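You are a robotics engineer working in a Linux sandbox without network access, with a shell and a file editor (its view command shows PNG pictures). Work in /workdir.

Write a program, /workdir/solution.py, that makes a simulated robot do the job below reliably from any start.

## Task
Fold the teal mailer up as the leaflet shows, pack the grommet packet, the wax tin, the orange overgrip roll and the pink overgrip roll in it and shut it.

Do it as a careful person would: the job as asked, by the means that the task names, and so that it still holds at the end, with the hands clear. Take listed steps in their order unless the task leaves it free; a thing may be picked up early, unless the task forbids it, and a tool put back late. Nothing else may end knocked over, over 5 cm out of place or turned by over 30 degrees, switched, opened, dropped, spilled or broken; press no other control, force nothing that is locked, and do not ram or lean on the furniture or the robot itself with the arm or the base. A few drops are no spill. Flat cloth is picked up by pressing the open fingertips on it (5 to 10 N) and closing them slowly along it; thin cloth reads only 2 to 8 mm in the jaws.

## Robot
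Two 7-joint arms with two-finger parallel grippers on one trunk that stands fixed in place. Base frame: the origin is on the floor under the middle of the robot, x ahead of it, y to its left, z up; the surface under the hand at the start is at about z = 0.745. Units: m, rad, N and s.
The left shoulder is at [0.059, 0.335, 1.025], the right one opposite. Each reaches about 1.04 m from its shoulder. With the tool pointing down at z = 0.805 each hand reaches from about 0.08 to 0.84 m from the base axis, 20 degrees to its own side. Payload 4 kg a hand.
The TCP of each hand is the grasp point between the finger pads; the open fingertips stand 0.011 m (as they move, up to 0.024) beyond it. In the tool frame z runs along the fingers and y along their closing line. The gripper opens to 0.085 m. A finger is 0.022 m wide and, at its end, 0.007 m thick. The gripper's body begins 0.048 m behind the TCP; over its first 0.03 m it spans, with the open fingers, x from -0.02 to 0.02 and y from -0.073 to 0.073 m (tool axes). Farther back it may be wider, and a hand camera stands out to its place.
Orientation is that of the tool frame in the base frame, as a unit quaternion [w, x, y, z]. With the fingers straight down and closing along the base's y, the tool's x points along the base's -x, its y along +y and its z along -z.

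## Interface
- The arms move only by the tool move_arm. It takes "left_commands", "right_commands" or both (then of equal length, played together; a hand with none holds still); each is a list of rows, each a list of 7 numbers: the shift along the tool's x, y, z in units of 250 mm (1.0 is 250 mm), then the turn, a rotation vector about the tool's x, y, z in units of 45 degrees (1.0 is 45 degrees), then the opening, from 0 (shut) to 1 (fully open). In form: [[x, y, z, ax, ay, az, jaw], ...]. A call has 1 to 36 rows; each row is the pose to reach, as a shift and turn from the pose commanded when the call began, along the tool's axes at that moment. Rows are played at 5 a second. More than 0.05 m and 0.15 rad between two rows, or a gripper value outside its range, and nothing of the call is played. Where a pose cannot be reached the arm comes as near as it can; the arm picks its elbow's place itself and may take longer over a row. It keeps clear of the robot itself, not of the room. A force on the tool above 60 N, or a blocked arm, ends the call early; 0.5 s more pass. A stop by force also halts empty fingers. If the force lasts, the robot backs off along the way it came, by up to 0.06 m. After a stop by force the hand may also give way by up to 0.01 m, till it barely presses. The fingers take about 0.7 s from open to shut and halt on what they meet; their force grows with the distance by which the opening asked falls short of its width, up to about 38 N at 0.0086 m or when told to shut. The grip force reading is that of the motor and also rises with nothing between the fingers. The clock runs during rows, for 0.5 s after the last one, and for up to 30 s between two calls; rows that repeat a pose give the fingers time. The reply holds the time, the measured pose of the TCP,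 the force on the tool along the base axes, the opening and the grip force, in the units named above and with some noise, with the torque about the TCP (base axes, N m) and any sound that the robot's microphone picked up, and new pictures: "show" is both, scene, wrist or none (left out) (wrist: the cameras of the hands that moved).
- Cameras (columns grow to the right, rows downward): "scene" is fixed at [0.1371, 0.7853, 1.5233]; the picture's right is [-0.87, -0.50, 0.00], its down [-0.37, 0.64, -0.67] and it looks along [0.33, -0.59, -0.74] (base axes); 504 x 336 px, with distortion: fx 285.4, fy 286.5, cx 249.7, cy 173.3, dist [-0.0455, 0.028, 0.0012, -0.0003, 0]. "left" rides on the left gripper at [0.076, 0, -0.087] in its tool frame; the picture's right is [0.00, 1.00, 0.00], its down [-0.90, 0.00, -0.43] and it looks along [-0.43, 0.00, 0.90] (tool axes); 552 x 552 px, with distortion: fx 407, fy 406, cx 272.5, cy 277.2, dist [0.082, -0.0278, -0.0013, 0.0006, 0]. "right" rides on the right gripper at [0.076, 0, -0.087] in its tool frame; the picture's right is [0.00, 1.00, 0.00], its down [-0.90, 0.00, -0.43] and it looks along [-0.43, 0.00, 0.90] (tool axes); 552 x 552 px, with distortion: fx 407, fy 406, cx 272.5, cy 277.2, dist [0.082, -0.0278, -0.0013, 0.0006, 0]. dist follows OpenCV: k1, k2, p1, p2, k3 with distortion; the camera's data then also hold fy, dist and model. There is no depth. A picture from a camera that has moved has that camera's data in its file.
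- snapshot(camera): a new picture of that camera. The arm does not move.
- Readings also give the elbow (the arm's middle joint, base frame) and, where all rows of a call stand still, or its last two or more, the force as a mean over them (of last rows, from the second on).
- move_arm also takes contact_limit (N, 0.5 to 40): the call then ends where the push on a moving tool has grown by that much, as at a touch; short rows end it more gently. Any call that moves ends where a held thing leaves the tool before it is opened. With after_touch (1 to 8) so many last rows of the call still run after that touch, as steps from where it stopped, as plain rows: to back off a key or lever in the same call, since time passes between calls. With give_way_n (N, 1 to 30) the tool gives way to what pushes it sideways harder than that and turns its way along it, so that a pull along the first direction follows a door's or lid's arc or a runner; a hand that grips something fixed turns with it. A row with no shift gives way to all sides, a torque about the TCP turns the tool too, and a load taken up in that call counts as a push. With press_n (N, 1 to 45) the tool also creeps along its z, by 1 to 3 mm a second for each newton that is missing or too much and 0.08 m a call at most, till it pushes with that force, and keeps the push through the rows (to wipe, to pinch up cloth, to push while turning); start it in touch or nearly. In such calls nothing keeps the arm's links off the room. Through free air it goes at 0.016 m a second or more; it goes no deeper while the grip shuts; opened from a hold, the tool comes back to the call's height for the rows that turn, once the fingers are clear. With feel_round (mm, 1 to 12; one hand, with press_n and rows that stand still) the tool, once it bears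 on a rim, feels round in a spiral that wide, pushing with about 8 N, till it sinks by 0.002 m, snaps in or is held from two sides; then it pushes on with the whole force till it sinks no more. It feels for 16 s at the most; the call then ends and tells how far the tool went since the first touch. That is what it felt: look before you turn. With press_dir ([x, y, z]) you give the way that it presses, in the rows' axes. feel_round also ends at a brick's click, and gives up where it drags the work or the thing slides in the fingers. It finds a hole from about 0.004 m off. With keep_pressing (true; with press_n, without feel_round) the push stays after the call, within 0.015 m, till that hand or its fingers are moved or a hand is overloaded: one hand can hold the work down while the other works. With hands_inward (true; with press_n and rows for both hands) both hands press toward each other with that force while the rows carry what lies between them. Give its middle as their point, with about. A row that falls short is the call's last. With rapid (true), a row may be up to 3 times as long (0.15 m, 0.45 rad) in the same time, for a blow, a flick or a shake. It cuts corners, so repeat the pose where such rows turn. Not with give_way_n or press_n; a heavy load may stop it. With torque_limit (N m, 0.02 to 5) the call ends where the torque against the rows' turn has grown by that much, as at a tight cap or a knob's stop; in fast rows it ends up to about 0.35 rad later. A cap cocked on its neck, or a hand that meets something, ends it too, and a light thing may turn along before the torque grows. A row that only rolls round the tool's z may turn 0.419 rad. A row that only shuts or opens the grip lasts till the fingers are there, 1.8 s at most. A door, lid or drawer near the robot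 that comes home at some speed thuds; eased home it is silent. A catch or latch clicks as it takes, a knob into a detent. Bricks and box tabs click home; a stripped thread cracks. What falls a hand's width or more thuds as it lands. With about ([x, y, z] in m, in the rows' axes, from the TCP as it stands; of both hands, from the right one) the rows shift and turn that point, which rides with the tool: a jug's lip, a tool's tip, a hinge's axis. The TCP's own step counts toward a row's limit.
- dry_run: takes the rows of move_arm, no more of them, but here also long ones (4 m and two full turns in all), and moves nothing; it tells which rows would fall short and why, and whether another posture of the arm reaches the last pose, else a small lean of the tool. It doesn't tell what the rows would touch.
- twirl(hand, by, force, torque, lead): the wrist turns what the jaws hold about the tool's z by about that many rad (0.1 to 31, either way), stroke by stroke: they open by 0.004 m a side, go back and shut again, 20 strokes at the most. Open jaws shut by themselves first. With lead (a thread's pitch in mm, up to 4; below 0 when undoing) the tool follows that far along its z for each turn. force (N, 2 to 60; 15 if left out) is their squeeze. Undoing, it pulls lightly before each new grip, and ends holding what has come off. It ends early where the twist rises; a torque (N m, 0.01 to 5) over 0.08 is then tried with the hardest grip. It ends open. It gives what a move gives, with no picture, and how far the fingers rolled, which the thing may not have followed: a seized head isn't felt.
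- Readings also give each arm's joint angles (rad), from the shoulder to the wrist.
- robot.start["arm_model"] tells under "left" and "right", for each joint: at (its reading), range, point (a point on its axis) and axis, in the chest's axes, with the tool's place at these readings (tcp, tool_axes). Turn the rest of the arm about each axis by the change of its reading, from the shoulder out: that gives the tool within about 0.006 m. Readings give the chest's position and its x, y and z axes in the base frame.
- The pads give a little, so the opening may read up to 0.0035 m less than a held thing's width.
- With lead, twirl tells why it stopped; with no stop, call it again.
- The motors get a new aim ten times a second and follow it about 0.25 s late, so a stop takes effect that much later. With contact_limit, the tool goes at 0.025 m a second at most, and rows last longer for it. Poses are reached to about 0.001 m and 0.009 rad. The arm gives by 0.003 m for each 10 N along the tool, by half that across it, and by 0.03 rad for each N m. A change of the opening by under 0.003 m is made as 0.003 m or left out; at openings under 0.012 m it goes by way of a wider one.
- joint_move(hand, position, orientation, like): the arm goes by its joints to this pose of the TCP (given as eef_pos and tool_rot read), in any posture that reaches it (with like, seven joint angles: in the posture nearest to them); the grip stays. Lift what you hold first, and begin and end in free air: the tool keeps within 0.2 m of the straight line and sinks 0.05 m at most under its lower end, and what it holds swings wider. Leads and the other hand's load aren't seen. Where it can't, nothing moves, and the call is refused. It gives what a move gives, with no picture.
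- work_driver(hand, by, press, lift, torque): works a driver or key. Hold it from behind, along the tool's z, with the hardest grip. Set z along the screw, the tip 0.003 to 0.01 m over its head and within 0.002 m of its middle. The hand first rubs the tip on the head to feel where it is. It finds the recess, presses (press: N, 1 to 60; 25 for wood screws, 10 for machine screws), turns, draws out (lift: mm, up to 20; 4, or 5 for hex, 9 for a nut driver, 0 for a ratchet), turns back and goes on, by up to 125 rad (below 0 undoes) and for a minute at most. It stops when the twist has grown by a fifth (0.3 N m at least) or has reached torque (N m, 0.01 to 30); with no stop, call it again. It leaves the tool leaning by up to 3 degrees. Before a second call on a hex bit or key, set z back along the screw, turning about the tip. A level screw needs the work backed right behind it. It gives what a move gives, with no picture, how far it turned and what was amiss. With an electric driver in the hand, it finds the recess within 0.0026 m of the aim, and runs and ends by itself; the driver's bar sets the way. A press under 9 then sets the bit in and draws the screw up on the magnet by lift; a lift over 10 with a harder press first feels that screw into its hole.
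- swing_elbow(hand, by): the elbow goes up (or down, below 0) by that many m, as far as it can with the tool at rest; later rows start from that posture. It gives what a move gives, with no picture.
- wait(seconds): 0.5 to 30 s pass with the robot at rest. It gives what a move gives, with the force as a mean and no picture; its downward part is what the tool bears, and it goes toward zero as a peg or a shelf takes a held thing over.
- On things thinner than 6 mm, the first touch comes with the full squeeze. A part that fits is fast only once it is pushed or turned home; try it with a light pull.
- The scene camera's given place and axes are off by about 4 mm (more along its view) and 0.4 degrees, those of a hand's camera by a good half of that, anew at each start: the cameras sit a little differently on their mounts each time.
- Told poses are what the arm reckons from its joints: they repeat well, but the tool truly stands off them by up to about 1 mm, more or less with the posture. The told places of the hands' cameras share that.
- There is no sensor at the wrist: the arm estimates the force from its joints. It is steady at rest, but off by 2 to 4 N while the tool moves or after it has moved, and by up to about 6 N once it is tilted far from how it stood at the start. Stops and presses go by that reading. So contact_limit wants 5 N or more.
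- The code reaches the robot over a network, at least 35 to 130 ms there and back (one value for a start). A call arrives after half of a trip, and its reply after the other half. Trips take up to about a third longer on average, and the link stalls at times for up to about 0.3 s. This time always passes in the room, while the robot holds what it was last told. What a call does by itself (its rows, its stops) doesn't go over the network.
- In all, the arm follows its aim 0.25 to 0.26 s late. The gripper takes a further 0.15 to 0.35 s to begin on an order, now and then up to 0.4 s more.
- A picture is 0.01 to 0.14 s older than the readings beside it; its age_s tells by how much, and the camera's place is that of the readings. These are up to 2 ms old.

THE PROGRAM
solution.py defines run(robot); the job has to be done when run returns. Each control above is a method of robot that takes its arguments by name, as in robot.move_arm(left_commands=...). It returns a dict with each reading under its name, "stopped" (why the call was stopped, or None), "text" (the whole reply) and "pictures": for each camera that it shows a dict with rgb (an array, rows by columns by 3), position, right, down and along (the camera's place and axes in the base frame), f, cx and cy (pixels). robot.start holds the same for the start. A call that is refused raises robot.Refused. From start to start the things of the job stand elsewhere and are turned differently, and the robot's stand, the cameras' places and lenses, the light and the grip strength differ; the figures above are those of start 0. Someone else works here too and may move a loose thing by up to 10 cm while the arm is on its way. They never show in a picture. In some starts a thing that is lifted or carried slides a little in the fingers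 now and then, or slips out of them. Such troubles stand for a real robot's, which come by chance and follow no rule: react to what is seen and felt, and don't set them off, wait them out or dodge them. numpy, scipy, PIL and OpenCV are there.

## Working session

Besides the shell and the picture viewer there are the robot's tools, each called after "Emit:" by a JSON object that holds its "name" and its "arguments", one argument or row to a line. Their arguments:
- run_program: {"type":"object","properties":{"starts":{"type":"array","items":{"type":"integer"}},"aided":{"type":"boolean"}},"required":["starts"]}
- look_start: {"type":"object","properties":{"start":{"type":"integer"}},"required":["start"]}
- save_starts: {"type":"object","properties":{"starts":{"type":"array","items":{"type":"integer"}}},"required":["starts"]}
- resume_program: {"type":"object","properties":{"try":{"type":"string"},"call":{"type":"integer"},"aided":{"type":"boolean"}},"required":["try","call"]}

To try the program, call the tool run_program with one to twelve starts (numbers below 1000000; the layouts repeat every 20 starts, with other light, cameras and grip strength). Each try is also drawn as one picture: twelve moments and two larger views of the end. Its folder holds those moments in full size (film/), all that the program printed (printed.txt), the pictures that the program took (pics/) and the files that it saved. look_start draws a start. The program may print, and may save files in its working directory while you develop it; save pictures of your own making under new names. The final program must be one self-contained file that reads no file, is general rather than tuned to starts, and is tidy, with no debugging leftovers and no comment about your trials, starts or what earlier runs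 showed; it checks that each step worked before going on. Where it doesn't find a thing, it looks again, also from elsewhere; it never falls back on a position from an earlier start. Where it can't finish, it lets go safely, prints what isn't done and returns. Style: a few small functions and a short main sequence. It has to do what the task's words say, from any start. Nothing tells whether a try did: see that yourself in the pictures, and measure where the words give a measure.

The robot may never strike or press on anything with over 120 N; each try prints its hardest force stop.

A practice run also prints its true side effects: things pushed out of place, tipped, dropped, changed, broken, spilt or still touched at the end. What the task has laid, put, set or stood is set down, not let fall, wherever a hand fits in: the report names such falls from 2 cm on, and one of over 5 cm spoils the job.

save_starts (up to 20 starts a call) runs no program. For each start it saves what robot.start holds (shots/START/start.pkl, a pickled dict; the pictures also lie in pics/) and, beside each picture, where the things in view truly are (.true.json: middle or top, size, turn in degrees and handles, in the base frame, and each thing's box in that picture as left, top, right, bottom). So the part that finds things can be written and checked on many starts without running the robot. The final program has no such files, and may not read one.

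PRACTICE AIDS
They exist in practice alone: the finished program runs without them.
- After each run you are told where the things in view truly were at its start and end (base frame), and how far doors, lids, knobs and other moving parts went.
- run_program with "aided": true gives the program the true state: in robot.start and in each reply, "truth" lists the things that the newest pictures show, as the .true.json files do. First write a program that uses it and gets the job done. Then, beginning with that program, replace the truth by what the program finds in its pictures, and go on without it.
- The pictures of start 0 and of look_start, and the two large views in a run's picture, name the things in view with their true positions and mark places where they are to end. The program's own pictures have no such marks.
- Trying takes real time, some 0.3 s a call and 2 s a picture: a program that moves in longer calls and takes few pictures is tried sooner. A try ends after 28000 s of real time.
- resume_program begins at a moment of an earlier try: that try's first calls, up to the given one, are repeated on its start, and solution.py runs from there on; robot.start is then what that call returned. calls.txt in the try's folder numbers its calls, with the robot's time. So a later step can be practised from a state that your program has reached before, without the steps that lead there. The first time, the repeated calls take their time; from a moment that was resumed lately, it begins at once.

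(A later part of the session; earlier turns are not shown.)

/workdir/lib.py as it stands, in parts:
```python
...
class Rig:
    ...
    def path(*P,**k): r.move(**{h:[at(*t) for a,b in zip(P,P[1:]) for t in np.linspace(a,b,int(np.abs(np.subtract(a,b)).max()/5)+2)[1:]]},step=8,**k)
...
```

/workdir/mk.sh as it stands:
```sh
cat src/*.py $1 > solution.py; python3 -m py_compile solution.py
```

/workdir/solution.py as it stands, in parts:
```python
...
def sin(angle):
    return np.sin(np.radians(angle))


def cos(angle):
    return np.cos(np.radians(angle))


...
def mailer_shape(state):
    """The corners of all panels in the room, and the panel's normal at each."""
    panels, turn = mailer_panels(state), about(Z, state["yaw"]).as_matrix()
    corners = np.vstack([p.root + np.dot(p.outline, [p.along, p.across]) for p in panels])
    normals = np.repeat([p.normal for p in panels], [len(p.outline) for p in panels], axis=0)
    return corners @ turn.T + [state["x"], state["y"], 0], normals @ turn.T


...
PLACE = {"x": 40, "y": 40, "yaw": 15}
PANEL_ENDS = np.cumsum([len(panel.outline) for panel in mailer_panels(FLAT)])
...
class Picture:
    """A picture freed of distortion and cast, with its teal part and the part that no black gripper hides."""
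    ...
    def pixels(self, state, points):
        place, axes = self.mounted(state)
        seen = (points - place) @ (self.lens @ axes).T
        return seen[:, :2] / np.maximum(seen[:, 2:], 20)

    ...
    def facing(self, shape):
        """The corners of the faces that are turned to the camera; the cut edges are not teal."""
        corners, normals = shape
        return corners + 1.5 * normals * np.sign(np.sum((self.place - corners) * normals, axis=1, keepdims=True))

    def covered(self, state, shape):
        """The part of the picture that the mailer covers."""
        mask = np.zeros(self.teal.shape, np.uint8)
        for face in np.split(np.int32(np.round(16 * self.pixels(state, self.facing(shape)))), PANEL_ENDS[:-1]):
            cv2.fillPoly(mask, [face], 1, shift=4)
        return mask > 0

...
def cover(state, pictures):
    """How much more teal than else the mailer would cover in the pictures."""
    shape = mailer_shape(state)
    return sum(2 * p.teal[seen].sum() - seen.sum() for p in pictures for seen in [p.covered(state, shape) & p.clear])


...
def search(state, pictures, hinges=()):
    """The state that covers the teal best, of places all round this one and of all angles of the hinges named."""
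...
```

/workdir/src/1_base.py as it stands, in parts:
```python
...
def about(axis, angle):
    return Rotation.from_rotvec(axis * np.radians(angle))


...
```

```bash
cd /workdir && cat t3.py | head -60; cat t4.py | head -40; sed -n '228,240p' runs/045_start10/calls.txt | cut -c1-200; ls runs/045_start10/pics/*.png | wc -l; cat runs/045_start10/pics/023_scene.json | head -c 700; ls runs/045_start10/pics/*.png | xargs -n1 basename | tr '\n' ' '
```

```text
import pickle,time,sys
import solution
from solution import *
np.set_printoptions(precision=2,suppress=True,linewidth=200)
D=[]
for s in (0,2,5,8,14,17,18):
    V=pickle.load(open(f'runs/043_start{s}/views.pkl','rb'))
    for half in (0,.5):
        P=[Picture(c,d|dict(cx=d['cx']-half,cy=d['cy']-half)) for c,d,t in V]
        T=[x for c,d,t in V for x in t if x['name']=='teal mailer'][0]
        a=fit(search(FLAT,[P[2],P[5]]),P[:7],PLACE); D.append((half,P,T,a))
for half in (0,.5):
  for k in (0.01,.1,.2,.4,1):
   for sel in ([0,1,2,3,4,5,6],[2,3,4,5]):
    E=[];M=[]
    for h,P,T,a in D:
        if h!=half: continue
        b=fit(a,[P[i] for i in sel],PLACE|{n:v*k for n,v in MOUNTS.items()})
        E.append([b['x']-T['centre'][0]*1000,b['y']-T['centre'][1]*1000,b['yaw']-T['yaw']]); M.append([b[n] for n in MOUNTS])
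    print(half,k,len(sel),np.mean(E,0),np.std(E,0),np.mean(np.reshape(M,(-1,6)),0))
import pickle,time,sys
from solution import *
np.set_printoptions(precision=2,suppress=True,linewidth=200)
acc=[];N=0
Xs,Ys=np.meshgrid(np.arange(-250,250,.4),np.arange(330,-140,-.4))
for s in (0,2,5,8,14,17,18):
    V=pickle.load(open(f'runs/043_start{s}/views.pkl','rb'))
    P=[Picture(c,d) for c,d,t in V]
    st=search(FLAT,[P[2],P[5]]); a=fit(st,P[:7],PLACE); b=fit(a,P[:7],PLACE|MOUNTS)
    W=about(Z,b['yaw']).apply(np.c_[Xs.ravel(),Ys.ravel(),0*Xs.ravel()+3])+[b['x'],b['y'],0]
    for p in P[2:6]:
        uv=np.float32(p.pixels(b,W)).reshape(*Xs.shape,2)
        im=cv2.remap(p.rgb,uv[...,0],uv[...,1],cv2.INTER_LINEAR); w=cv2.remap(np.float32(p.clear),uv[...,0],uv[...,1],cv2.INTER_LINEAR)
        acc=acc+im*w[...,None] if len(acc) else im*w[...,None]; N=N+w
im=np.uint8(np.clip(acc/np.maximum(N,1e-3)[...,None]*1.3,0,255)); cv2.imwrite('v/b.png',im[...,::-1])
for f in mailer_faces(FLAT|dict(x=0,y=0,yaw=0))[1::2]:
    q=np.c_[(f[:,0]+250)/.4,(330-f[:,1])/.4]; cv2.polylines(im,[np.int32(q*16)],True,(255,0,0),1,cv2.LINE_AA,4)
cv2.imwrite('v/a.png',im[...,::-1])
228 416.2 s joint_move
229 417.1 s joint_move
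230 417.3 s snapshot
231 417.5 s snapshot
232 421.4 s move_arm
233 421.6 s snapshot
234 421.7 s snapshot
235 421.8 s snapshot
236 423.9 s move_arm
237 425.7 s move_arm
238 427.8 s move_arm
239 428.8 s move_arm
240 430.6 s move_arm
104
{"position": [-0.2999, 0.9357, 2.0865], "right": [-0.7803, -0.6254, 0.0], "down": [-0.4546, 0.5672, -0.6867], "along": [0.4295, -0.5358, -0.7269], "f": 436.5, "cx": 249.7, "cy": 173.3, "fy": 438.2, "dist": [-0.0455, 0.028, 0.0012, -0.0003, 0], "model": "radial", "age_s": 0.049}000_left.png 000_right.png 000_scene.png 007_left.png 008_right.png 013_left.png 014_right.png 019_left.png 020_right.png 023_scene.png 024_left.png 025_right.png 050_left.png 051_right.png 054_scene.png 055_left.png 056_right.png 077_left.png 078_right.png 081_scene.png 082_left.png 083_right.png 093_left.png 094_right.png 096_scene.png 097_left.png 098_right.png 120_left.png 121_right.png 123_scene.png 124_left.png 125_right.png 143_left.png 144_right.png 146_scene.png 147_left.png 148_right.png 166_left.png 167_right.png 170_scene.png 171_left.png 172_right.png 194_left.png 195_right.png 197_scene.png 198_left.png 199_right.png 225_left.png 226_right.png 230_left.png 231_right.png 234_scene.png 235_left.png 236_right.png 244_left.png 245_right.png 248_scene.png 249_left.png 250_right.png 266_left.png 267_right.png 269_scene.png 270_left.png 271_right.png 281_left.png 282_right.png 284_scene.png 285_left.png 286_right.png 296_left.png 297_right.png 299_scene.png 300_left.png 301_right.png 326_left.png 327_right.png 332_left.png 333_right.png 335_scene.png 336_left.png 337_right.png 345_left.png 346_right.png 348_scene.png 349_left.png 350_right.png 367_left.png 368_right.png 370_scene.png 371_left.png 372_right.png 380_left.png 381_right.png 383_scene.png 384_left.png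 385_right.png 402_left.png 403_right.png 414_left.png 415_right.png 419_left.png 421_right.png 425_left.png 426_right.png 
```

```bash
cd /workdir && sh mk.sh && cat > off.py <<'EOF'
import json,glob,os,time,sys
from PIL import Image
from solution import *
np.set_printoptions(precision=1,suppress=True,linewidth=200)
def load(f):
    d=json.load(open(f[:-4]+'.json')); d['rgb']=np.array(Image.open(f).convert('RGB')); return Picture(f[:-4].split('_')[-1],d)
def groups(run):
    "yields (kind,[files]) in order"
    F=sorted(glob.glob(f'runs/{run}/pics/*.png'),key=lambda f:int(os.path.basename(f).split('_')[0])); F=[f for f in F if not os.path.basename(f).startswith('000')]; i=0
    while i<len(F):
        n=3 if 'scene' in F[i] else 2
        yield ('check' if n==3 else 'look',F[i:i+n]); i+=n
def states(run): return [json.loads(l) for l in open(f'runs/{run}/states.txt')]
def draw(p,st,more=()):
    im=np.uint8(np.clip(p.rgb*150,0,255)).copy(); im[~p.clear]//=2
    for s,c in ((st,(255,0,0)),*more):
        sh=mailer_shape(s)
        for face in np.split(np.int32(np.round(16*p.pixels(s,p.facing(sh)))),PANEL_ENDS[:-1]): cv2.polylines(im,[face],True,c,1,cv2.LINE_AA,4)
    return cv2.resize(im,(int(im.shape[1]*552/im.shape[0]),552))
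def sheet(ims,name='v/a.png'): Image.fromarray(np.hstack(ims)).save(name)
EOF
cat > t5.py <<'EOF'
from off import *
run='045_start10'; S={s['call']:s for s in states(run)}
st=S[231]['state']; P=[load(f'runs/{run}/pics/{n}.png') for n in ('269_scene','270_left','271_right')]
f=search(st,P); print([round(f[k]-st[k],1) for k in PLACE],[ (cover(f,[p]),cover(st,[p]),p.teal.sum()) for p in P])
sheet([draw(p,st,[(f,(255,255,0))]) for p in P])
EOF
python3 t5.py
```

```text
[-20.0, -20.0, -6.0] [(np.int64(676), np.int64(1257), np.int64(5087)), (np.int64(78194), np.int64(60307), np.int64(94303)), (np.int64(195843), np.int64(195843), np.int64(213786))]
```

View /workdir/v/a.png

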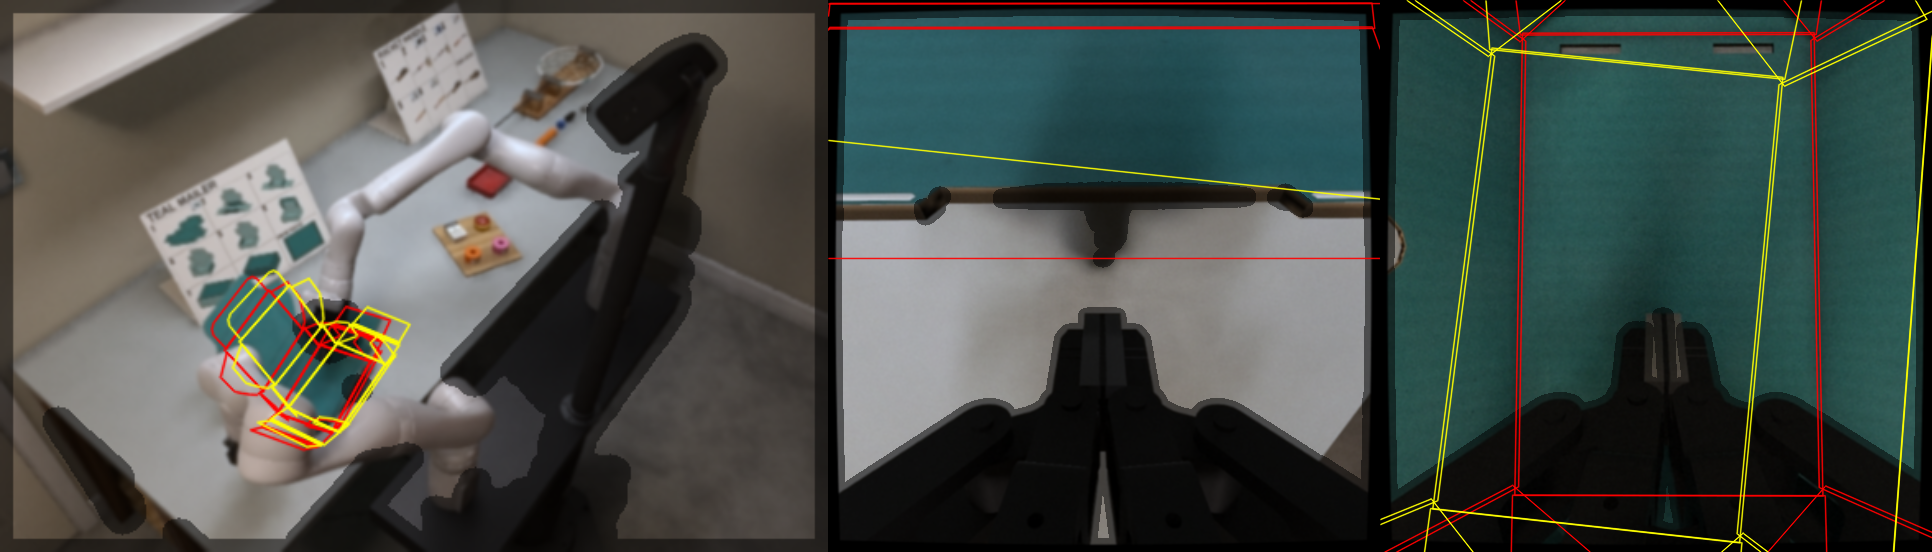

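```bash
cd /workdir && cat runs/045_start10/printed.txt | head -30; cat runs/045_start6/printed.txt | head; grep -il -E "someone|moved by|was moved" runs/*/*.txt | head; ./lg 045_start6 '^==' | cut -c1-200
```

```text
Setback in 'fold_ears': stopped in row 13 (right hand): the force on the tool passed its limit at 60 N (the readings are from after the stop); the commanded pose is now the measured one.
Setback in 'stand_side': the mailer has been moved.
Setback in 'stand_side': the mailer has been moved.
Setback in 'lift_wing': a pose was out of reach.
Not done: folding, packing, shutting (the mailer is not to be seen as it should be).
Setback in 'fold_ears': stopped in row 12 (right hand): the force on the tool passed its limit at 60 N (the readings are from after the stop); the commanded pose is now the measured one.
Setback in 'fold_ears': stopped in row 16 (right hand): the force on the tool passed its limit at 60 N (the readings are from after the stop); the commanded pose is now the measured one.
Not done: folding, packing, shutting (the step 'drag' does not work).
--- 045_start6
==survey #17 t=18 cpu=1.4 TRUE x=414 y=230 yaw=-68 | ERR x+1.4 y+0.3 yaw-0.3
==look #40 t=57 cpu=0.4 TRUE x=415 y=230 yaw=-68 | ERR x+1.1 y+0.5 yaw-0.4 lW+36.8
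==look #61 t=101 cpu=0.3 TRUE x=419 y=221 yaw=-62 L=1 lbe=-1 lW=6 rbe=-1 | ERR x+1.5 y+0.1 yaw+0.1 B+62.0
==look #74 t=122 cpu=0.3 TRUE x=449 y=316 yaw=-80 B=62 lbe=-1 lW=6 rbe=-1 | ERR x+2.2 y-0.2 yaw+0.1
==look #97 t=164 cpu=0.4 TRUE x=451 y=316 yaw=-80 B=62 lbe=-1 lW=6 rbe=-1 | ERR x+1.7 y+0.4 yaw+0.2 F+7.2
==look #120 t=205 cpu=0.5 TRUE x=451 y=316 yaw=-80 B=61 F=69 lbe=-1 lfe=-1 lW=6 rbe=-1 rfe=-1 | ERR x+2.4 y+0.1 yaw+0.2
==look #140 t=245 cpu=0.4 TRUE x=452 y=316 yaw=-80 B=61 F=66 lbe=-1 lfe=-1 lW=6 rbe=65 rfe=65 | ERR x+1.5 y+0.6 yaw+0.2 B-3.3 rfe+3.7
==look #161 t=288 cpu=0.5 TRUE x=453 y=318 yaw=-80 B=57 F=66 lbe=66 lfe=66 lW=6 rbe=65 rfe=65 | ERR x+1.5 y-0.6 yaw+0.3 lfe+2.9 rfe+3.8
==look #185 t=336 cpu=0.5 TRUE x=454 y=318 yaw=-80 B=58 F=66 lbe=66 lfe=66 lW=6 lO=35 lT=1 lI=26 rbe=65 rfe=65 | ERR x+1.1 y+0.4 yaw+0.5 lfe+2.9 lT+4.1 lI-5.9 rfe+3.7
==look #219 t=395 cpu=2.0 TRUE x=501 y=172 yaw=-72 B=58 F=62 lbe=66 lfe=66 lW=6 lO=26 lI=25 rbe=65 rfe=64 | ERR x+1.8 y-0.0 yaw-0.0 lfe-13.8 rfe+4.3
==look #232 t=415 cpu=0.4 TRUE x=449 y=315 yaw=-80 B=57 F=62 lbe=66 lfe=66 lW=6 lO=26 lI=25 rbe=65 rfe=64 | ERR x+1.5 y-0.6 yaw+0.2 lfe-13.8 rfe+4.3
==look #252 t=446 cpu=0.5 TRUE x=443 y=314 yaw=-75 B=58 F=62 lbe=66 lfe=66 lW=6 lO=26 lT=1 lI=25 rbe=64 rfe=64 | ERR x+2.9 y+1.2 yaw-0.6 lfe+4.3 rfe+4.4
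==look #279 t=496 cpu=0.6 TRUE x=444 y=315 yaw=-75 B=57 F=62 lbe=66 lfe=66 lW=6 lO=42 lT=1 lI=26 rbe=64 rfe=64 | ERR x+2.5 y+0.6 yaw-0.1 lfe+3.6 lT+6.2 lI-4.6 rfe+4.4
==look #313 t=557 cpu=2.7 TRUE x=503 y=174 yaw=-68 B=57 F=61 lbe=66 lfe=66 lW=-4 lO=35 lI=25 rbe=65 rfe=64 rW=-1 | ERR x+1.4 y-0.4 yaw-0.2 lfe+24.2 lW+9.6 lT+7.4 lI-5.8 rfe+4.9
==look #326 t=577 cpu=0.4 TRUE x=449 y=314 yaw=-79 B=57 F=61 lbe=66 lfe=66 lW=5 lO=36 lI=25 rbe=65 rfe=64 rW=-1 | ERR x+2.2 y+0.3 yaw-0.0 lfe+24.2 lT+7.5 lI-5.8 rfe+4.9
==look #360 t=635 cpu=1.9 TRUE x=483 y=218 yaw=-71 B=57 F=62 L=-1 lbe=66 lfe=66 lW=-4 lO=47 lT=1 lI=35 rbe=62 rfe=63 rW=-1 | ERR x+1.9 y-0.5 yaw-0.3 lfe-31.3 lW+9.3 lT+7.3 lI-5.5 rbe+2.7 rfe+5.6
==look #373 t=655 cpu=0.4 TRUE x=449 y=314 yaw=-79 B=57 F=62 L=-1 lbe=66 lfe=66 lW=5 lO=47 lT=1 lI=35 rbe=62 rfe=63 rW=-1 | ERR x+2.4 y-0.1 yaw-0.3 lfe-31.1 lT+7.3 lI-5.4 rfe+5.5
==look #393 t=686 cpu=0.4 TRUE x=441 y=311 yaw=-71 B=56 F=62 lbe=66 lfe=66 lW=5 lO=50 lT=1 lI=34 rbe=62 rfe=63 rW=-1 | ERR x+2.0 y-0.2 yaw+0.2 lT+8.1 lI-4.4 rfe+5.5
```

```bash
cd /workdir && cat > t5.py <<'EOF'
from off import *
import solution as S_
def area(p,st): return (np.linalg.norm(p.place-[st['x'],st['y'],30])/p.lens[0,0])**2
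def mk(power):
    def cov(state,pictures):
        shape=mailer_shape(state)
        return sum(p.w**power*(2*p.teal[seen].sum()-seen.sum()) for p in pictures for seen in [p.covered(state,shape)&p.clear])
    return cov
rng=np.random.default_rng(0)
for run in ('045_start10','045_start6'):
    S=states(run); G=list(groups(run)); calls=[l.split() for l in open(f'runs/{run}/calls.txt')]; snaps=[int(c[0]) for c in calls if c[-1]=='snapshot']; k=0
    for kind,F in G:
        call=snaps[k]; k+=len(F)
        if kind!='check' or call>270: continue
        st=[s for s in S if s['call']<call][-1]['state']; P=[load(f) for f in F]
        for p in P: p.w=area(p,st)
        out=[]
        a=rng.uniform(0,360)
        for power in (0,.5):
            S_.cover=cov=mk(power); teal=sum(p.teal.sum()*p.w**power for p in P)
            for d in (0,40):
                s=st|dict(x=st['x']+d*cos(a),y=st['y']+d*sin(a)); f=S_.search(s,P)
                out.append('%3.0f/%.2f'%(np.hypot(f['x']-s['x'],f['y']-s['y']),(cov(f,P)-cov(s,P))/teal))
            out.append('|')
        print(run[-2:],call,*out)
EOF
time python3 t5.py
```

```text
10 19   0/0.00 114/0.20 |   0/0.00  36/0.29 |
10 43   0/0.00  30/0.06 |   0/0.00  30/0.11 |
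10 64   0/0.00  36/0.28 |   0/0.00  36/0.23 |
10 77   0/0.00  67/0.14 |   0/0.00 102/0.12 |
10 100   0/0.00  32/0.10 |   0/0.00  36/0.13 |
10 120   0/0.00  58/0.13 |   0/0.00  42/0.11 |
10 141   0/0.00  42/0.10 |   0/0.00  36/0.18 |
10 166   0/0.00  50/0.13 |   0/0.00  50/0.15 |
10 200   0/0.00  50/0.33 |   0/0.00  50/0.32 |
10 213   0/0.00  58/0.16 |   0/0.00  32/0.14 |
10 233  28/0.06 112/0.17 |  28/0.05  36/0.28 |
10 248  45/0.04  73/0.18 |  20/0.04  73/0.13 |
10 263   0/0.00  36/0.10 |   0/0.00  28/0.10 |
t6 19   0/0.00  36/0.16 |   0/0.00  36/0.16 |
t6 42   0/0.00  50/0.13 |   0/0.00  50/0.17 |
t6 63   0/0.00  36/0.33 |   0/0.00  36/0.32 |
t6 76   0/0.00  28/0.05 |   0/0.00  28/0.10 |
t6 99   0/0.00  32/0.16 |   0/0.00  36/0.26 |
t6 122   0/0.00  36/0.08 |   0/0.00  36/0.11 |
t6 142   0/0.00  32/0.13 |   0/0.00  32/0.20 |
t6 163   0/0.00  30/0.24 |   0/0.00  30/0.27 |
t6 187   0/0.00  42/0.24 |   0/0.00  42/0.27 |
t6 221   0/0.00  36/0.30 |   0/0.00  36/0.30 |
t6 234   0/0.00  50/0.15 |   0/0.00  50/0.23 |
t6 254  20/0.03  45/0.13 |  20/0.03  45/0.16 |
real	1m6.041s
user	1m6.180s
sys	0m0.172s
```

```bash
cd /workdir && N=1000 W=200 ./lg 045_start6 '^#(7[5-9]|8[0-9]|9[0-9]|10[0-9]|11[0-9]) ' | grep -v -E 'release|look'; N=1000 W=200 ./lg 045_start6 '^#(2[0-9]|3[0-4]) ' ; grep -n "front\|preload" runs/026*/log.txt | head -20; sed -n 1,30p runs/026*/log.txt | cut -c1-200
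```

```text
--- 045_start6
#75 lift_flap:567 L[15 20 44] d[-0.2 -0.2 0] g0 F[0 0 0] R[30 -145 35] d[0.2 -0.2 0.1] g0 F[1 1 -1]
#79 hold:510 L[15 20 11] d[-0 0.1 -0.5] g0 F[0 0 0]
#80 hold:514 L[15 20 8] d[0.8 0.2 8.1] g0 F[0 -1 19]
#81 hold:514 L[14 20 8] d[2.3 0.2 18.8] g0 F[0 -5 43]
#82 lift_flap:570 Lhold F[0 -5 43] R[30 -144 5] d[0.1 0.6 -0.2] g0 F[1 1 -3]
#83 lift_flap:571 Lhold F[0 -5 43] R[30 -145 0] d[0.5 0.4 3.5] g0 F[3 -1 2]
#84 lift_flap:573 Lhold F[0 -5 43] R[30 -143 0] d[-0.1 0.9 0.3] g0 F[3 0 -2]
#85 lift_flap:576 Lhold F[0 -4 42] R[29 -141 1] d[-0.6 -10.2 0.7] g0 F[7 -13 1]
#86 lift_flap:584 Lhold F[0 -4 42] R[30 -112 44] d[-0.3 0.3 0] g0 F[3 1 -3]
#87 lift_flap:585 Lhold F[0 -4 43] R[30 -147 9] d[-0.4 0.1 -0] g0 F[3 0 0]
#88 fold_front:650 Lhold F[0 -3 42] R[30 -84 55] d[0.4 -0.1 -0.2] g0 F[4 1 -3]
#89 fold_front:651 Lhold F[1 -2 42] R[30 -118 33] d[-0.3 0.6 0.2] g0 F[2 2 -1]
#90 fold_front:652 Lhold F[1 -2 42] R[90 -119 123] d[0.2 -0.5 0.5] g0 F[3 3 -2]
#98 lift_flap:567 L[15 19 44] d[-0.3 -0.6 0.1] g0 F[0 0 0] R[30 -145 36] d[-0.2 -0.5 0.7] g0 F[2 2 0]
#102 hold:510 L[15 20 11] d[-0.2 -0.1 0.1] g0 F[1 0 0]
#103 hold:514 L[14 20 9] d[0.7 0.1 8.3] g0 F[1 -2 20]
#104 hold:514 L[14 20 9] d[2.2 0.2 18.8] g0 F[1 -6 44]
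#105 lift_flap:570 Lhold F[1 -6 45] R[30 -145 5] d[0.1 0.4 0.5] g0 F[4 0 -4]
#106 lift_flap:571 Lhold F[1 -6 44] R[30 -145 0] d[0.1 0.4 3.3] g0 F[5 1 2]
#107 lift_flap:573 Lhold F[1 -5 44] R[30 -144 0] d[0.2 -0.1 0.4] g0 F[4 2 -2]
#108 lift_flap:576 Lhold F[1 -5 44] R[30 -141 0] d[-0.3 -10.1 0.5] g0 F[4 -13 1]
#109 lift_flap:584 Lhold F[1 -5 44] R[29 -115 44] d[-0.6 -3.2 -0.5] g0 F[1 -5 -4]
#110 lift_flap:585 Lhold F[1 -5 44] R[29 -147 9] d[-0.5 -0 0.4] g0 F[2 2 -2]
#111 fold_front:650 Lhold F[1 -5 44] R[31 -85 55] d[0.6 -1.7 -0.5] g0 F[0 -3 -2]
#112 fold_front:651 Lhold F[2 -4 44] R[30 -119 32] d[-0.1 -0.3 -0.4] g0 F[1 2 -1]
#113 fold_front:652 Lhold F[2 -4 44] R[90 -119 123] d[0.5 -0.1 0.3] g0 F[2 2 -2]
--- 045_start6
#22 hold:510 R[25 200 11] d[0.3 0.2 0.5] g0 F[3 1 -2]
#23 hold:514 R[25 201 9] d[-1.4 0.9 8.7] g0 F[2 -2 6]
#24 hold:514 R[25 201 8] d[-3 1.8 21.9] g0 F[2 -8 20]
#25 hold:514 R[25 201 9] d[-4.6 2.7 33.4] g0 F[5 -12 31]
#26 lift_flap:570 L[-162 211 5] d[-0.4 0.8 0.2] g0 F[0 0 -1] Rhold F[5 -12 31]
#27 lift_flap:571 L[-162 210 0] d[-0.1 0.1 2.7] g0 F[0 -1 4] Rhold F[5 -12 31]
#28 lift_flap:573 L[-161 211 0] d[-0.4 0.6 0.2] g0 F[-1 0 1] Rhold F[5 -12 31]
#29 lift_flap:576 L[-158 210 0] d[-6 -0.1 0.4] g0 F[-9 0 1] Rhold F[5 -12 31]
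#30 lift_flap:584 L[-143 210 37] d[-6.5 0.1 2.6] g0 F[-9 -2 4] Rhold F[5 -12 31]
#31 lift_flap:585 L[-168 210 6] d[-0.4 0.1 0] g0 F[1 0 -1] Rhold F[4 -12 31]
#32 lift_wing:594 L[-114 210 41] d[0.1 0.3 0.1] g0 F[-4 1 -1] Rhold F[4 -11 31]
#33 lift_wing:595 L[-163 210 107] d[0.2 0.4 -0.1] g0 F[0 0 -2] Rhold F[4 -11 31]
#34 release:525 R[25 200 19] d[-0.2 -0.4 -0.2] g0 F[1 0 -4]
10:#9 preload R[  30.2 -139.6    0.9] d[  0.2 -10.6   0.3] a1.0 F[  0. -13.   3.] hold[-2. -8. 42.] 
   TRUE ([0.457, 0.203, 0.746], -92.0, 0) B=62.1 F=0.7 lW=4.7 lbe=-1.1
#1  L[-199.9   19.3  149.9] d[ 0.1 -0.7 -0.1] a0.5 F[-1. -1. -3.] R[  19.3 -100.   130.4] d[-0.7 -0.   0.4] a0.2 F[-0. -1. -0.] 
#2  L[16.1 19.1 45.9] d[ 1.1 -0.9  0.9] a0.2 F[-0. -2. -2.] R[  29.3 -143.9   30. ] d[-0.7  0.1 -0. ] a0.3 F[0. 1. 0.] 
#3  R[  29.8 -144.5    4.6] d[-0.2 -0.5 -0.4] a0.3 F[-1. -0.  1.] 
#4 table R[  29.8 -144.2    0.9] d[-0.2 -0.2  3.9] a0.2 F[ 1. -2.  9.] 
#5  R[  30.2 -142.8    0.8] d[0.2 0.2 0.2] a0.2 F[-1. -2.  2.] 
#6 near L[15.8 19.6 12.5] d[ 0.8 -0.4  1.2] a0.3 F[ 1. -1. -1.] 
#7 hold 9 L[14.3 19.2  8.8] d[ 0.6 -0.8  8.4] a0.5 F[-1. -5. 18.] 
#8 hold 21 L[14.3 19.2  8.7] d[ 2.3 -0.8 20.3] a1.1 F[-2. -9. 43.] 
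#9 preload R[  30.2 -139.6    0.9] d[  0.2 -10.6   0.3] a1.0 F[  0. -13.   3.] hold[-2. -8. 42.] 
#10  R[  29.3 -120.7   43.9] d[-0.7 -8.9  1.1] a0.8 F[  2. -10.   3.] hold[-0. -6. 41.] 
   TRUE ([0.459, 0.203, 0.746], -92.0, 0) B=62.1 F=44.8 L=0.7 lbe=-1.1 rbe=-1.1
#11  R[  30.2 -144.9   12.4] d[ 0.2 -0.2  0.7] a0.1 F[-1. -1.  0.] hold[-0. -6. 42.] 
   TRUE ([0.459, 0.203, 0.746], -92.0, 0) B=62.1 F=17.7 L=0.7 lbe=-1.1 rbe=-1.1
#12  R[ 29.4 -83.2  55.9] d[-0.6 -1.8  0.3] a0.3 F[ 0. -5.  2.] hold[-1. -5. 41.] 
   TRUE ([0.459, 0.203, 0.746], -92.0, 0) B=61.7 F=83.7 L=0.7 lO=0.8 lbe=-1.1 rbe=-1.1
#13  R[ 29.4 -33.2  38. ] d[-0.6 -5.5  3.8] a0.5 F[  1. -10.   7.] hold[-1. -5. 41.] 
   TRUE ([0.459, 0.203, 0.746], -92.0, 0) B=61.7 F=141.0 L=0.7 lbe=-1.1 lfe=-11.1 rbe=-1.1 rfe=-11.1
#14  R[  30.6 -118.2   32.5] d[0.6 0.2 0.1] a0.2 F[-0.  1.  0.] hold[-0. -5. 41.] 
   TRUE ([0.459, 0.203, 0.746], -92.0, 0) B=61.7 F=71.1 L=0.7 lbe=-1.1 lfe=-0.7 rbe=-1.1 rfe=-0.7
#15 release L[14.6 19.9 29.8] d[-0.4 -0.1  0.5] a0.3 F[-0. -1. -4.] 
#16 snap scene
   TRUE ([0.459, 0.203, 0.746], -92.0, 0) B=61.6 F=71.1 L=0.7 lbe=-1.1 lfe=-0.7 rbe=-1.1 rfe=-0.7
#17  L[-34.9  -5.5  44.9] d[ 0.1 -0.5 -0.1] a0.3 F[-1. -4. -2.] 
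#18 near L[-34.4  -5.7  11. ] d[ 0.6 -0.7  0.9] a0.3 F[-0. -3. -2.] 
#19 hold 9 L[-35.1  -5.    7.5] d[ 0.9 -0.   8.3] a0.5 F[ 1. -6. 17.] 
#20 hold 20 L[-35.3  -5.    7.3] d[ 2.1  0.  19.1] a0.8 F[  1. -11.  41.] 
#21  R[ 176.4 -118.2   90. ] d[ 34.4 -19.8  66.7] a44.5 F[-2. -2. -2.] hold[  1. -11.  41.] right hand out of reach, approached as far as the arm can: row 16 (row 16: joint 4 at its end (1 is at the s
```

```bash
cd /workdir && cat > t6.py <<'EOF'
from off import *
import pickle
def ortho(p,st,c,h,half=130,res=.7):
    g=np.arange(-half,half,res); Xs,Ys=np.meshgrid(-g,-g,indexing='ij')
    W=np.c_[Xs.ravel()+c[0],Ys.ravel()+c[1],0*Xs.ravel()+h]; uv=np.float32(p.pixels(st,W)).reshape(*Xs.shape,2)
    return cv2.remap(p.rgb,uv[...,0],uv[...,1],cv2.INTER_LINEAR)
rows=[]
for i in range(20):
    s=pickle.load(open(f'shots/{i}/start.pkl','rb')); p=Picture('right',s['pictures']['right'])
    rows.append(cv2.resize(np.uint8(np.clip(p.rgb*150,0,255)),(380,380)))
Image.fromarray(np.vstack([np.hstack(rows[k:k+5]) for k in range(0,20,5)])).save('v/a.png')
T=json.load(open('shots/0/pics/000_right.true.json')); print(json.dumps(T)[:2500])
EOF
python3 t6.py
```

```text
{"time_s": 0.0, "things": [{"name": "teal mailer", "centre": [0.356, 0.292, 0.746], "size": [0.206, 0.133, 0.003], "yaw": -71.0, "tilt": 0, "foot_top_z": [0.745, 0.748]}, {"name": "grommet packet", "centre": [0.403, -0.127, 0.765], "size": [0.04, 0.06, 0.022], "yaw": -50.0, "tilt": 0, "foot_top_z": [0.754, 0.776], "box": [255, -6, 354, 69]}, {"name": "teal mailer inside", "top": [0.36, 0.293, 0.748], "size": [0.162, 0.106], "yaw": -71.0}, {"name": "wax tin", "centre": [0.453, -0.195, 0.764], "size": [0.049, 0.049, 0.021], "yaw": -54.0, "tilt": 0, "foot_top_z": [0.754, 0.775], "box": [176, 51, 244, 127]}, {"name":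 "orange overgrip roll", "centre": [0.322, -0.187, 0.767], "size": [0.044, 0.044, 0.026], "yaw": -54.0, "tilt": 0, "foot_top_z": [0.754, 0.78]}, {"name": "pink overgrip roll", "centre": [0.372, -0.254, 0.767], "size": [0.044, 0.044, 0.026], "yaw": -34.0, "tilt": 0, "foot_top_z": [0.754, 0.78], "box": [115, -7, 131, -5]}, {"name": "order board", "centre": [0.389, -0.19, 0.749], "size": [0.17, 0.2, 0.009], "yaw": -54.0, "tilt": 0, "foot_top_z": [0.745, 0.754], "box": [69, -8, 390, 177]}, {"name": "teal mailer right outer wall", "centre": [0.4, 0.164, 0.746], "moves": "turns", "axis": [-0.95, -0.32, 0.0], "pivot": [0.39, 0.194, 0.746], "now": 0.0, "shut_open": [90.0, 0.0]}, {"name": "teal mailer right wall top", "centre": [0.411, 0.131, 0.746], "moves": "turns", "axis": [-0.95, -0.32, 0.0], "pivot": [0.41, 0.134, 0.746], "now": 0.0, "shut_open": [90.0, 0.0]}, {"name": "teal mailer right back ear", "centre": [0.49, 0.2, 0.746], "handles": [[0.494, 0.176, 0.746]], "moves": "turns", "axis": [-0.95, -0.32, 0.0], "pivot": [0.482, 0.229, 0.746], "now": 0.0, "shut_open": [90.0, 0.0]}, {"name": "teal mailer right inner wall", "centre": [0.422, 0.098, 0.746], "handles": [[0.43, 0.076, 0.746]], "moves": "turns", "axis": [-0.95, -0.32, 0.0], "pivot": [0.412, 0.128, 0.746], "now": 0.0, "shut_open": [90.0, 0.0], "box": [552, -11, 561, 100]}, {"name": "teal mailer right front ear", "centre": [0.307, 0.137, 0.746], "handles": [[0.319, 0.115, 0.746]], "moves": "turns", "axis": [-0.95, -0.32, 0.0], "pivot": [0.295, 0.165, 0.746], "now": -0.0, "shut_open": [90.0, 0.0]}, {"name": "teal mailer back wall", "centre": [0.449, 0.323, 0.746], "moves": "turns", "axis": [0.32, -0.95, 0.0], "pivot": [0.419, 0.313, 0.746], "now": -0.0, "shut_open": [90.0, 0.0]}, {"name": "teal mailer right lid wing", "centre":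 [0.579, 0.246, 0.746], "handles": [[0.6, 0.229, 0.746]], "moves": "tur
```

View /workdir/v/a.png

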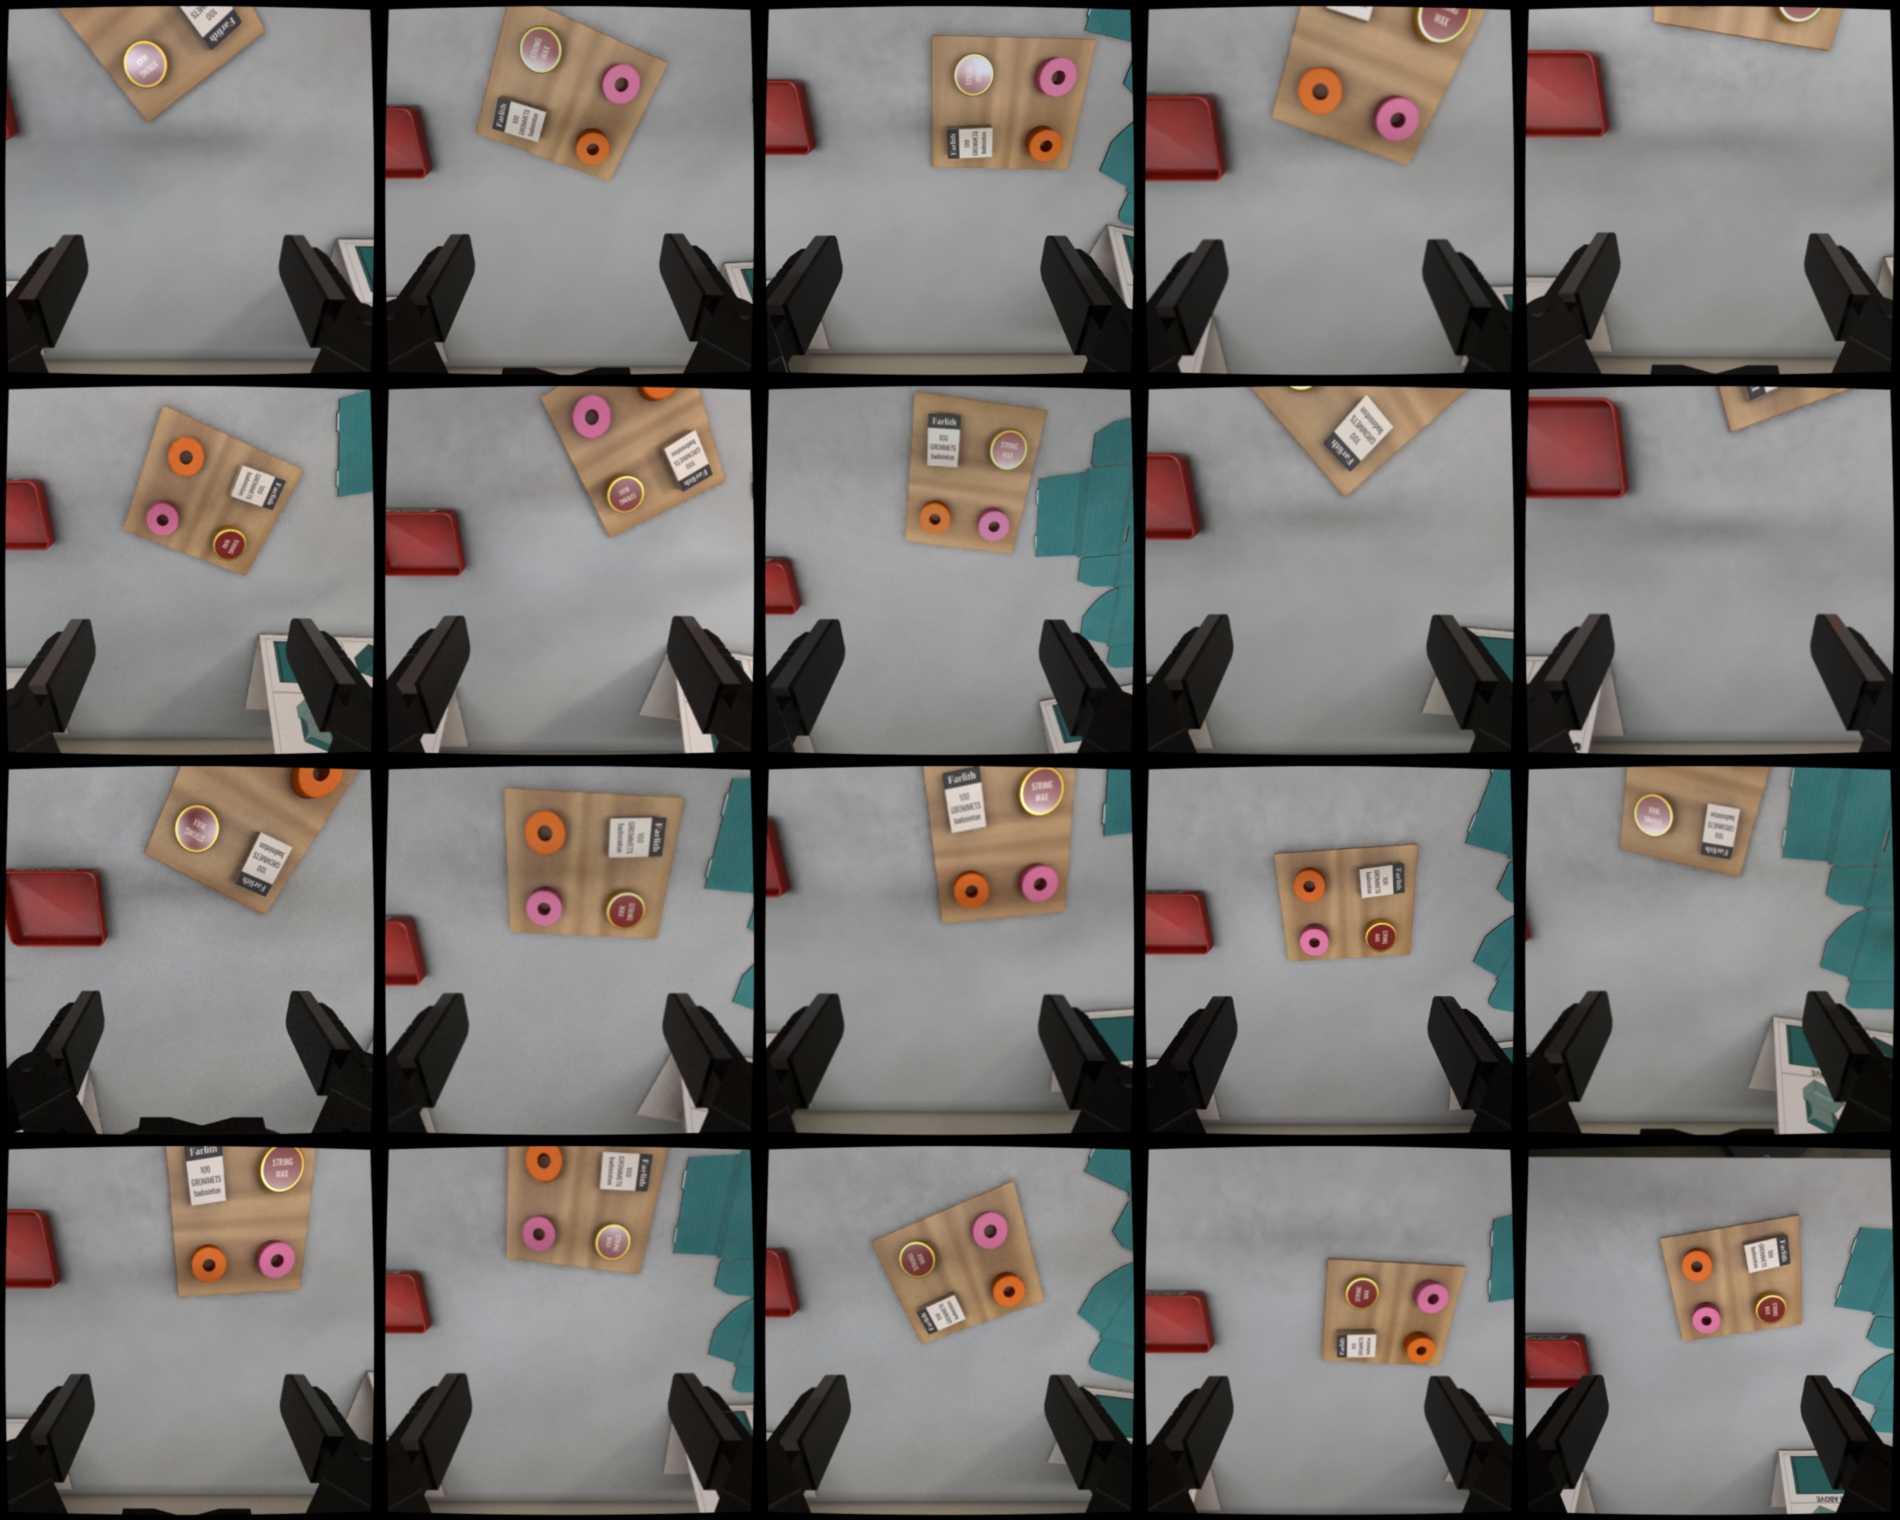

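```bash
cd /workdir && cat > t6.py <<'EOF'
from off import *
import pickle
def ortho(p,st,c,h,yaw=0,half=40,res=.5):
    g=np.arange(-half,half+.01,res); Xs,Ys=np.meshgrid(g,g,indexing='ij')
    W=about(Z,yaw).apply(np.c_[Xs.ravel(),Ys.ravel(),0*Xs.ravel()+h])+[c[0],c[1],0]; uv=np.float32(p.pixels(st,W)).reshape(*Xs.shape,2)
    return cv2.remap(p.rgb,uv[...,0],uv[...,1],cv2.INTER_LINEAR),Xs,Ys
D=[]
for i in range(20):
    s=pickle.load(open(f'shots/{i}/start.pkl','rb')); D.append((Picture('right',s['pictures']['right']),json.load(open(f'shots/{i}/pics/000_right.true.json'))['things']))
for s in (0,2,5,8,14,17,18):
    V=pickle.load(open(f'runs/043_start{s}/views.pkl','rb'))
    for k in (1,7): D.append((Picture(V[k][0],V[k][1]),V[k][2]))
pickle.dump(D,open('v/items.pkl','wb'))
R={}; ims={}
for p,T in D:
    for t in T:
        n=t['name'].split()[0]
        if n not in('grommet','wax','orange','pink'): continue
        c=1000*np.array(t['centre']); h=1000*t['foot_top_z'][1]-745; uv=p.pixels({},np.array([[c[0],c[1],h]]))[0]
        if uv.min()<50 or uv.max()>500: continue
        im,Xs,Ys=ortho(p,{},c,h,t['yaw']); r=np.hypot(Xs,Ys); ims.setdefault(n,[]).append(im)
        regs={'grommet':{'cream':(abs(Xs)<16)&(Ys>-25)&(Ys<8),'band':(abs(Xs)<16)&(Ys>17)&(Ys<26)},'wax':{'top':r<18,'wood':(r>36)},'orange':{'orange':(r>11)&(r<18)},'pink':{'pink':(r>11)&(r<18)}}[n]
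        for k,m in regs.items(): R.setdefault(k,[]).append(np.median(im[m],0))
np.set_printoptions(precision=2)
for k,v in R.items():
    v=np.array(v); f=np.c_[(v[:,0]-v[:,1])/(v[:,0]+v[:,1]),(v[:,1]-v[:,2])/(v[:,1]+v[:,2]),v.max(1)]; print(k,len(v),f.min(0),np.median(f,0),f.max(0))
Image.fromarray(np.uint8(np.clip(150*np.vstack([np.hstack(v[a:a+11]) for v in ims.values() for a in (0,len(v)-11)]),0,255))).save('v/a.png')
EOF
python3 t6.py
```

```text
top 28 [ 0.04 -0.02  0.26] [0.28 0.03 0.84] [0.55 0.12 1.42]
wood 28 [0.07 0.12 0.99] [0.1  0.14 1.05] [0.11 0.18 1.14]
cream 28 [-0.02 -0.01  0.09] [0.02 0.02 1.28] [0.08 0.08 1.46]
band 28 [ 0.   -0.02  0.09] [0.02 0.   0.69] [0.07 0.08 0.79]
orange 23 [0.1  0.08 0.08] [0.32 0.38 1.33] [0.35 0.49 1.47]
pink 25 [ 0.21 -0.15  1.22] [ 0.28 -0.14  1.32] [ 0.31 -0.12  1.47]
```

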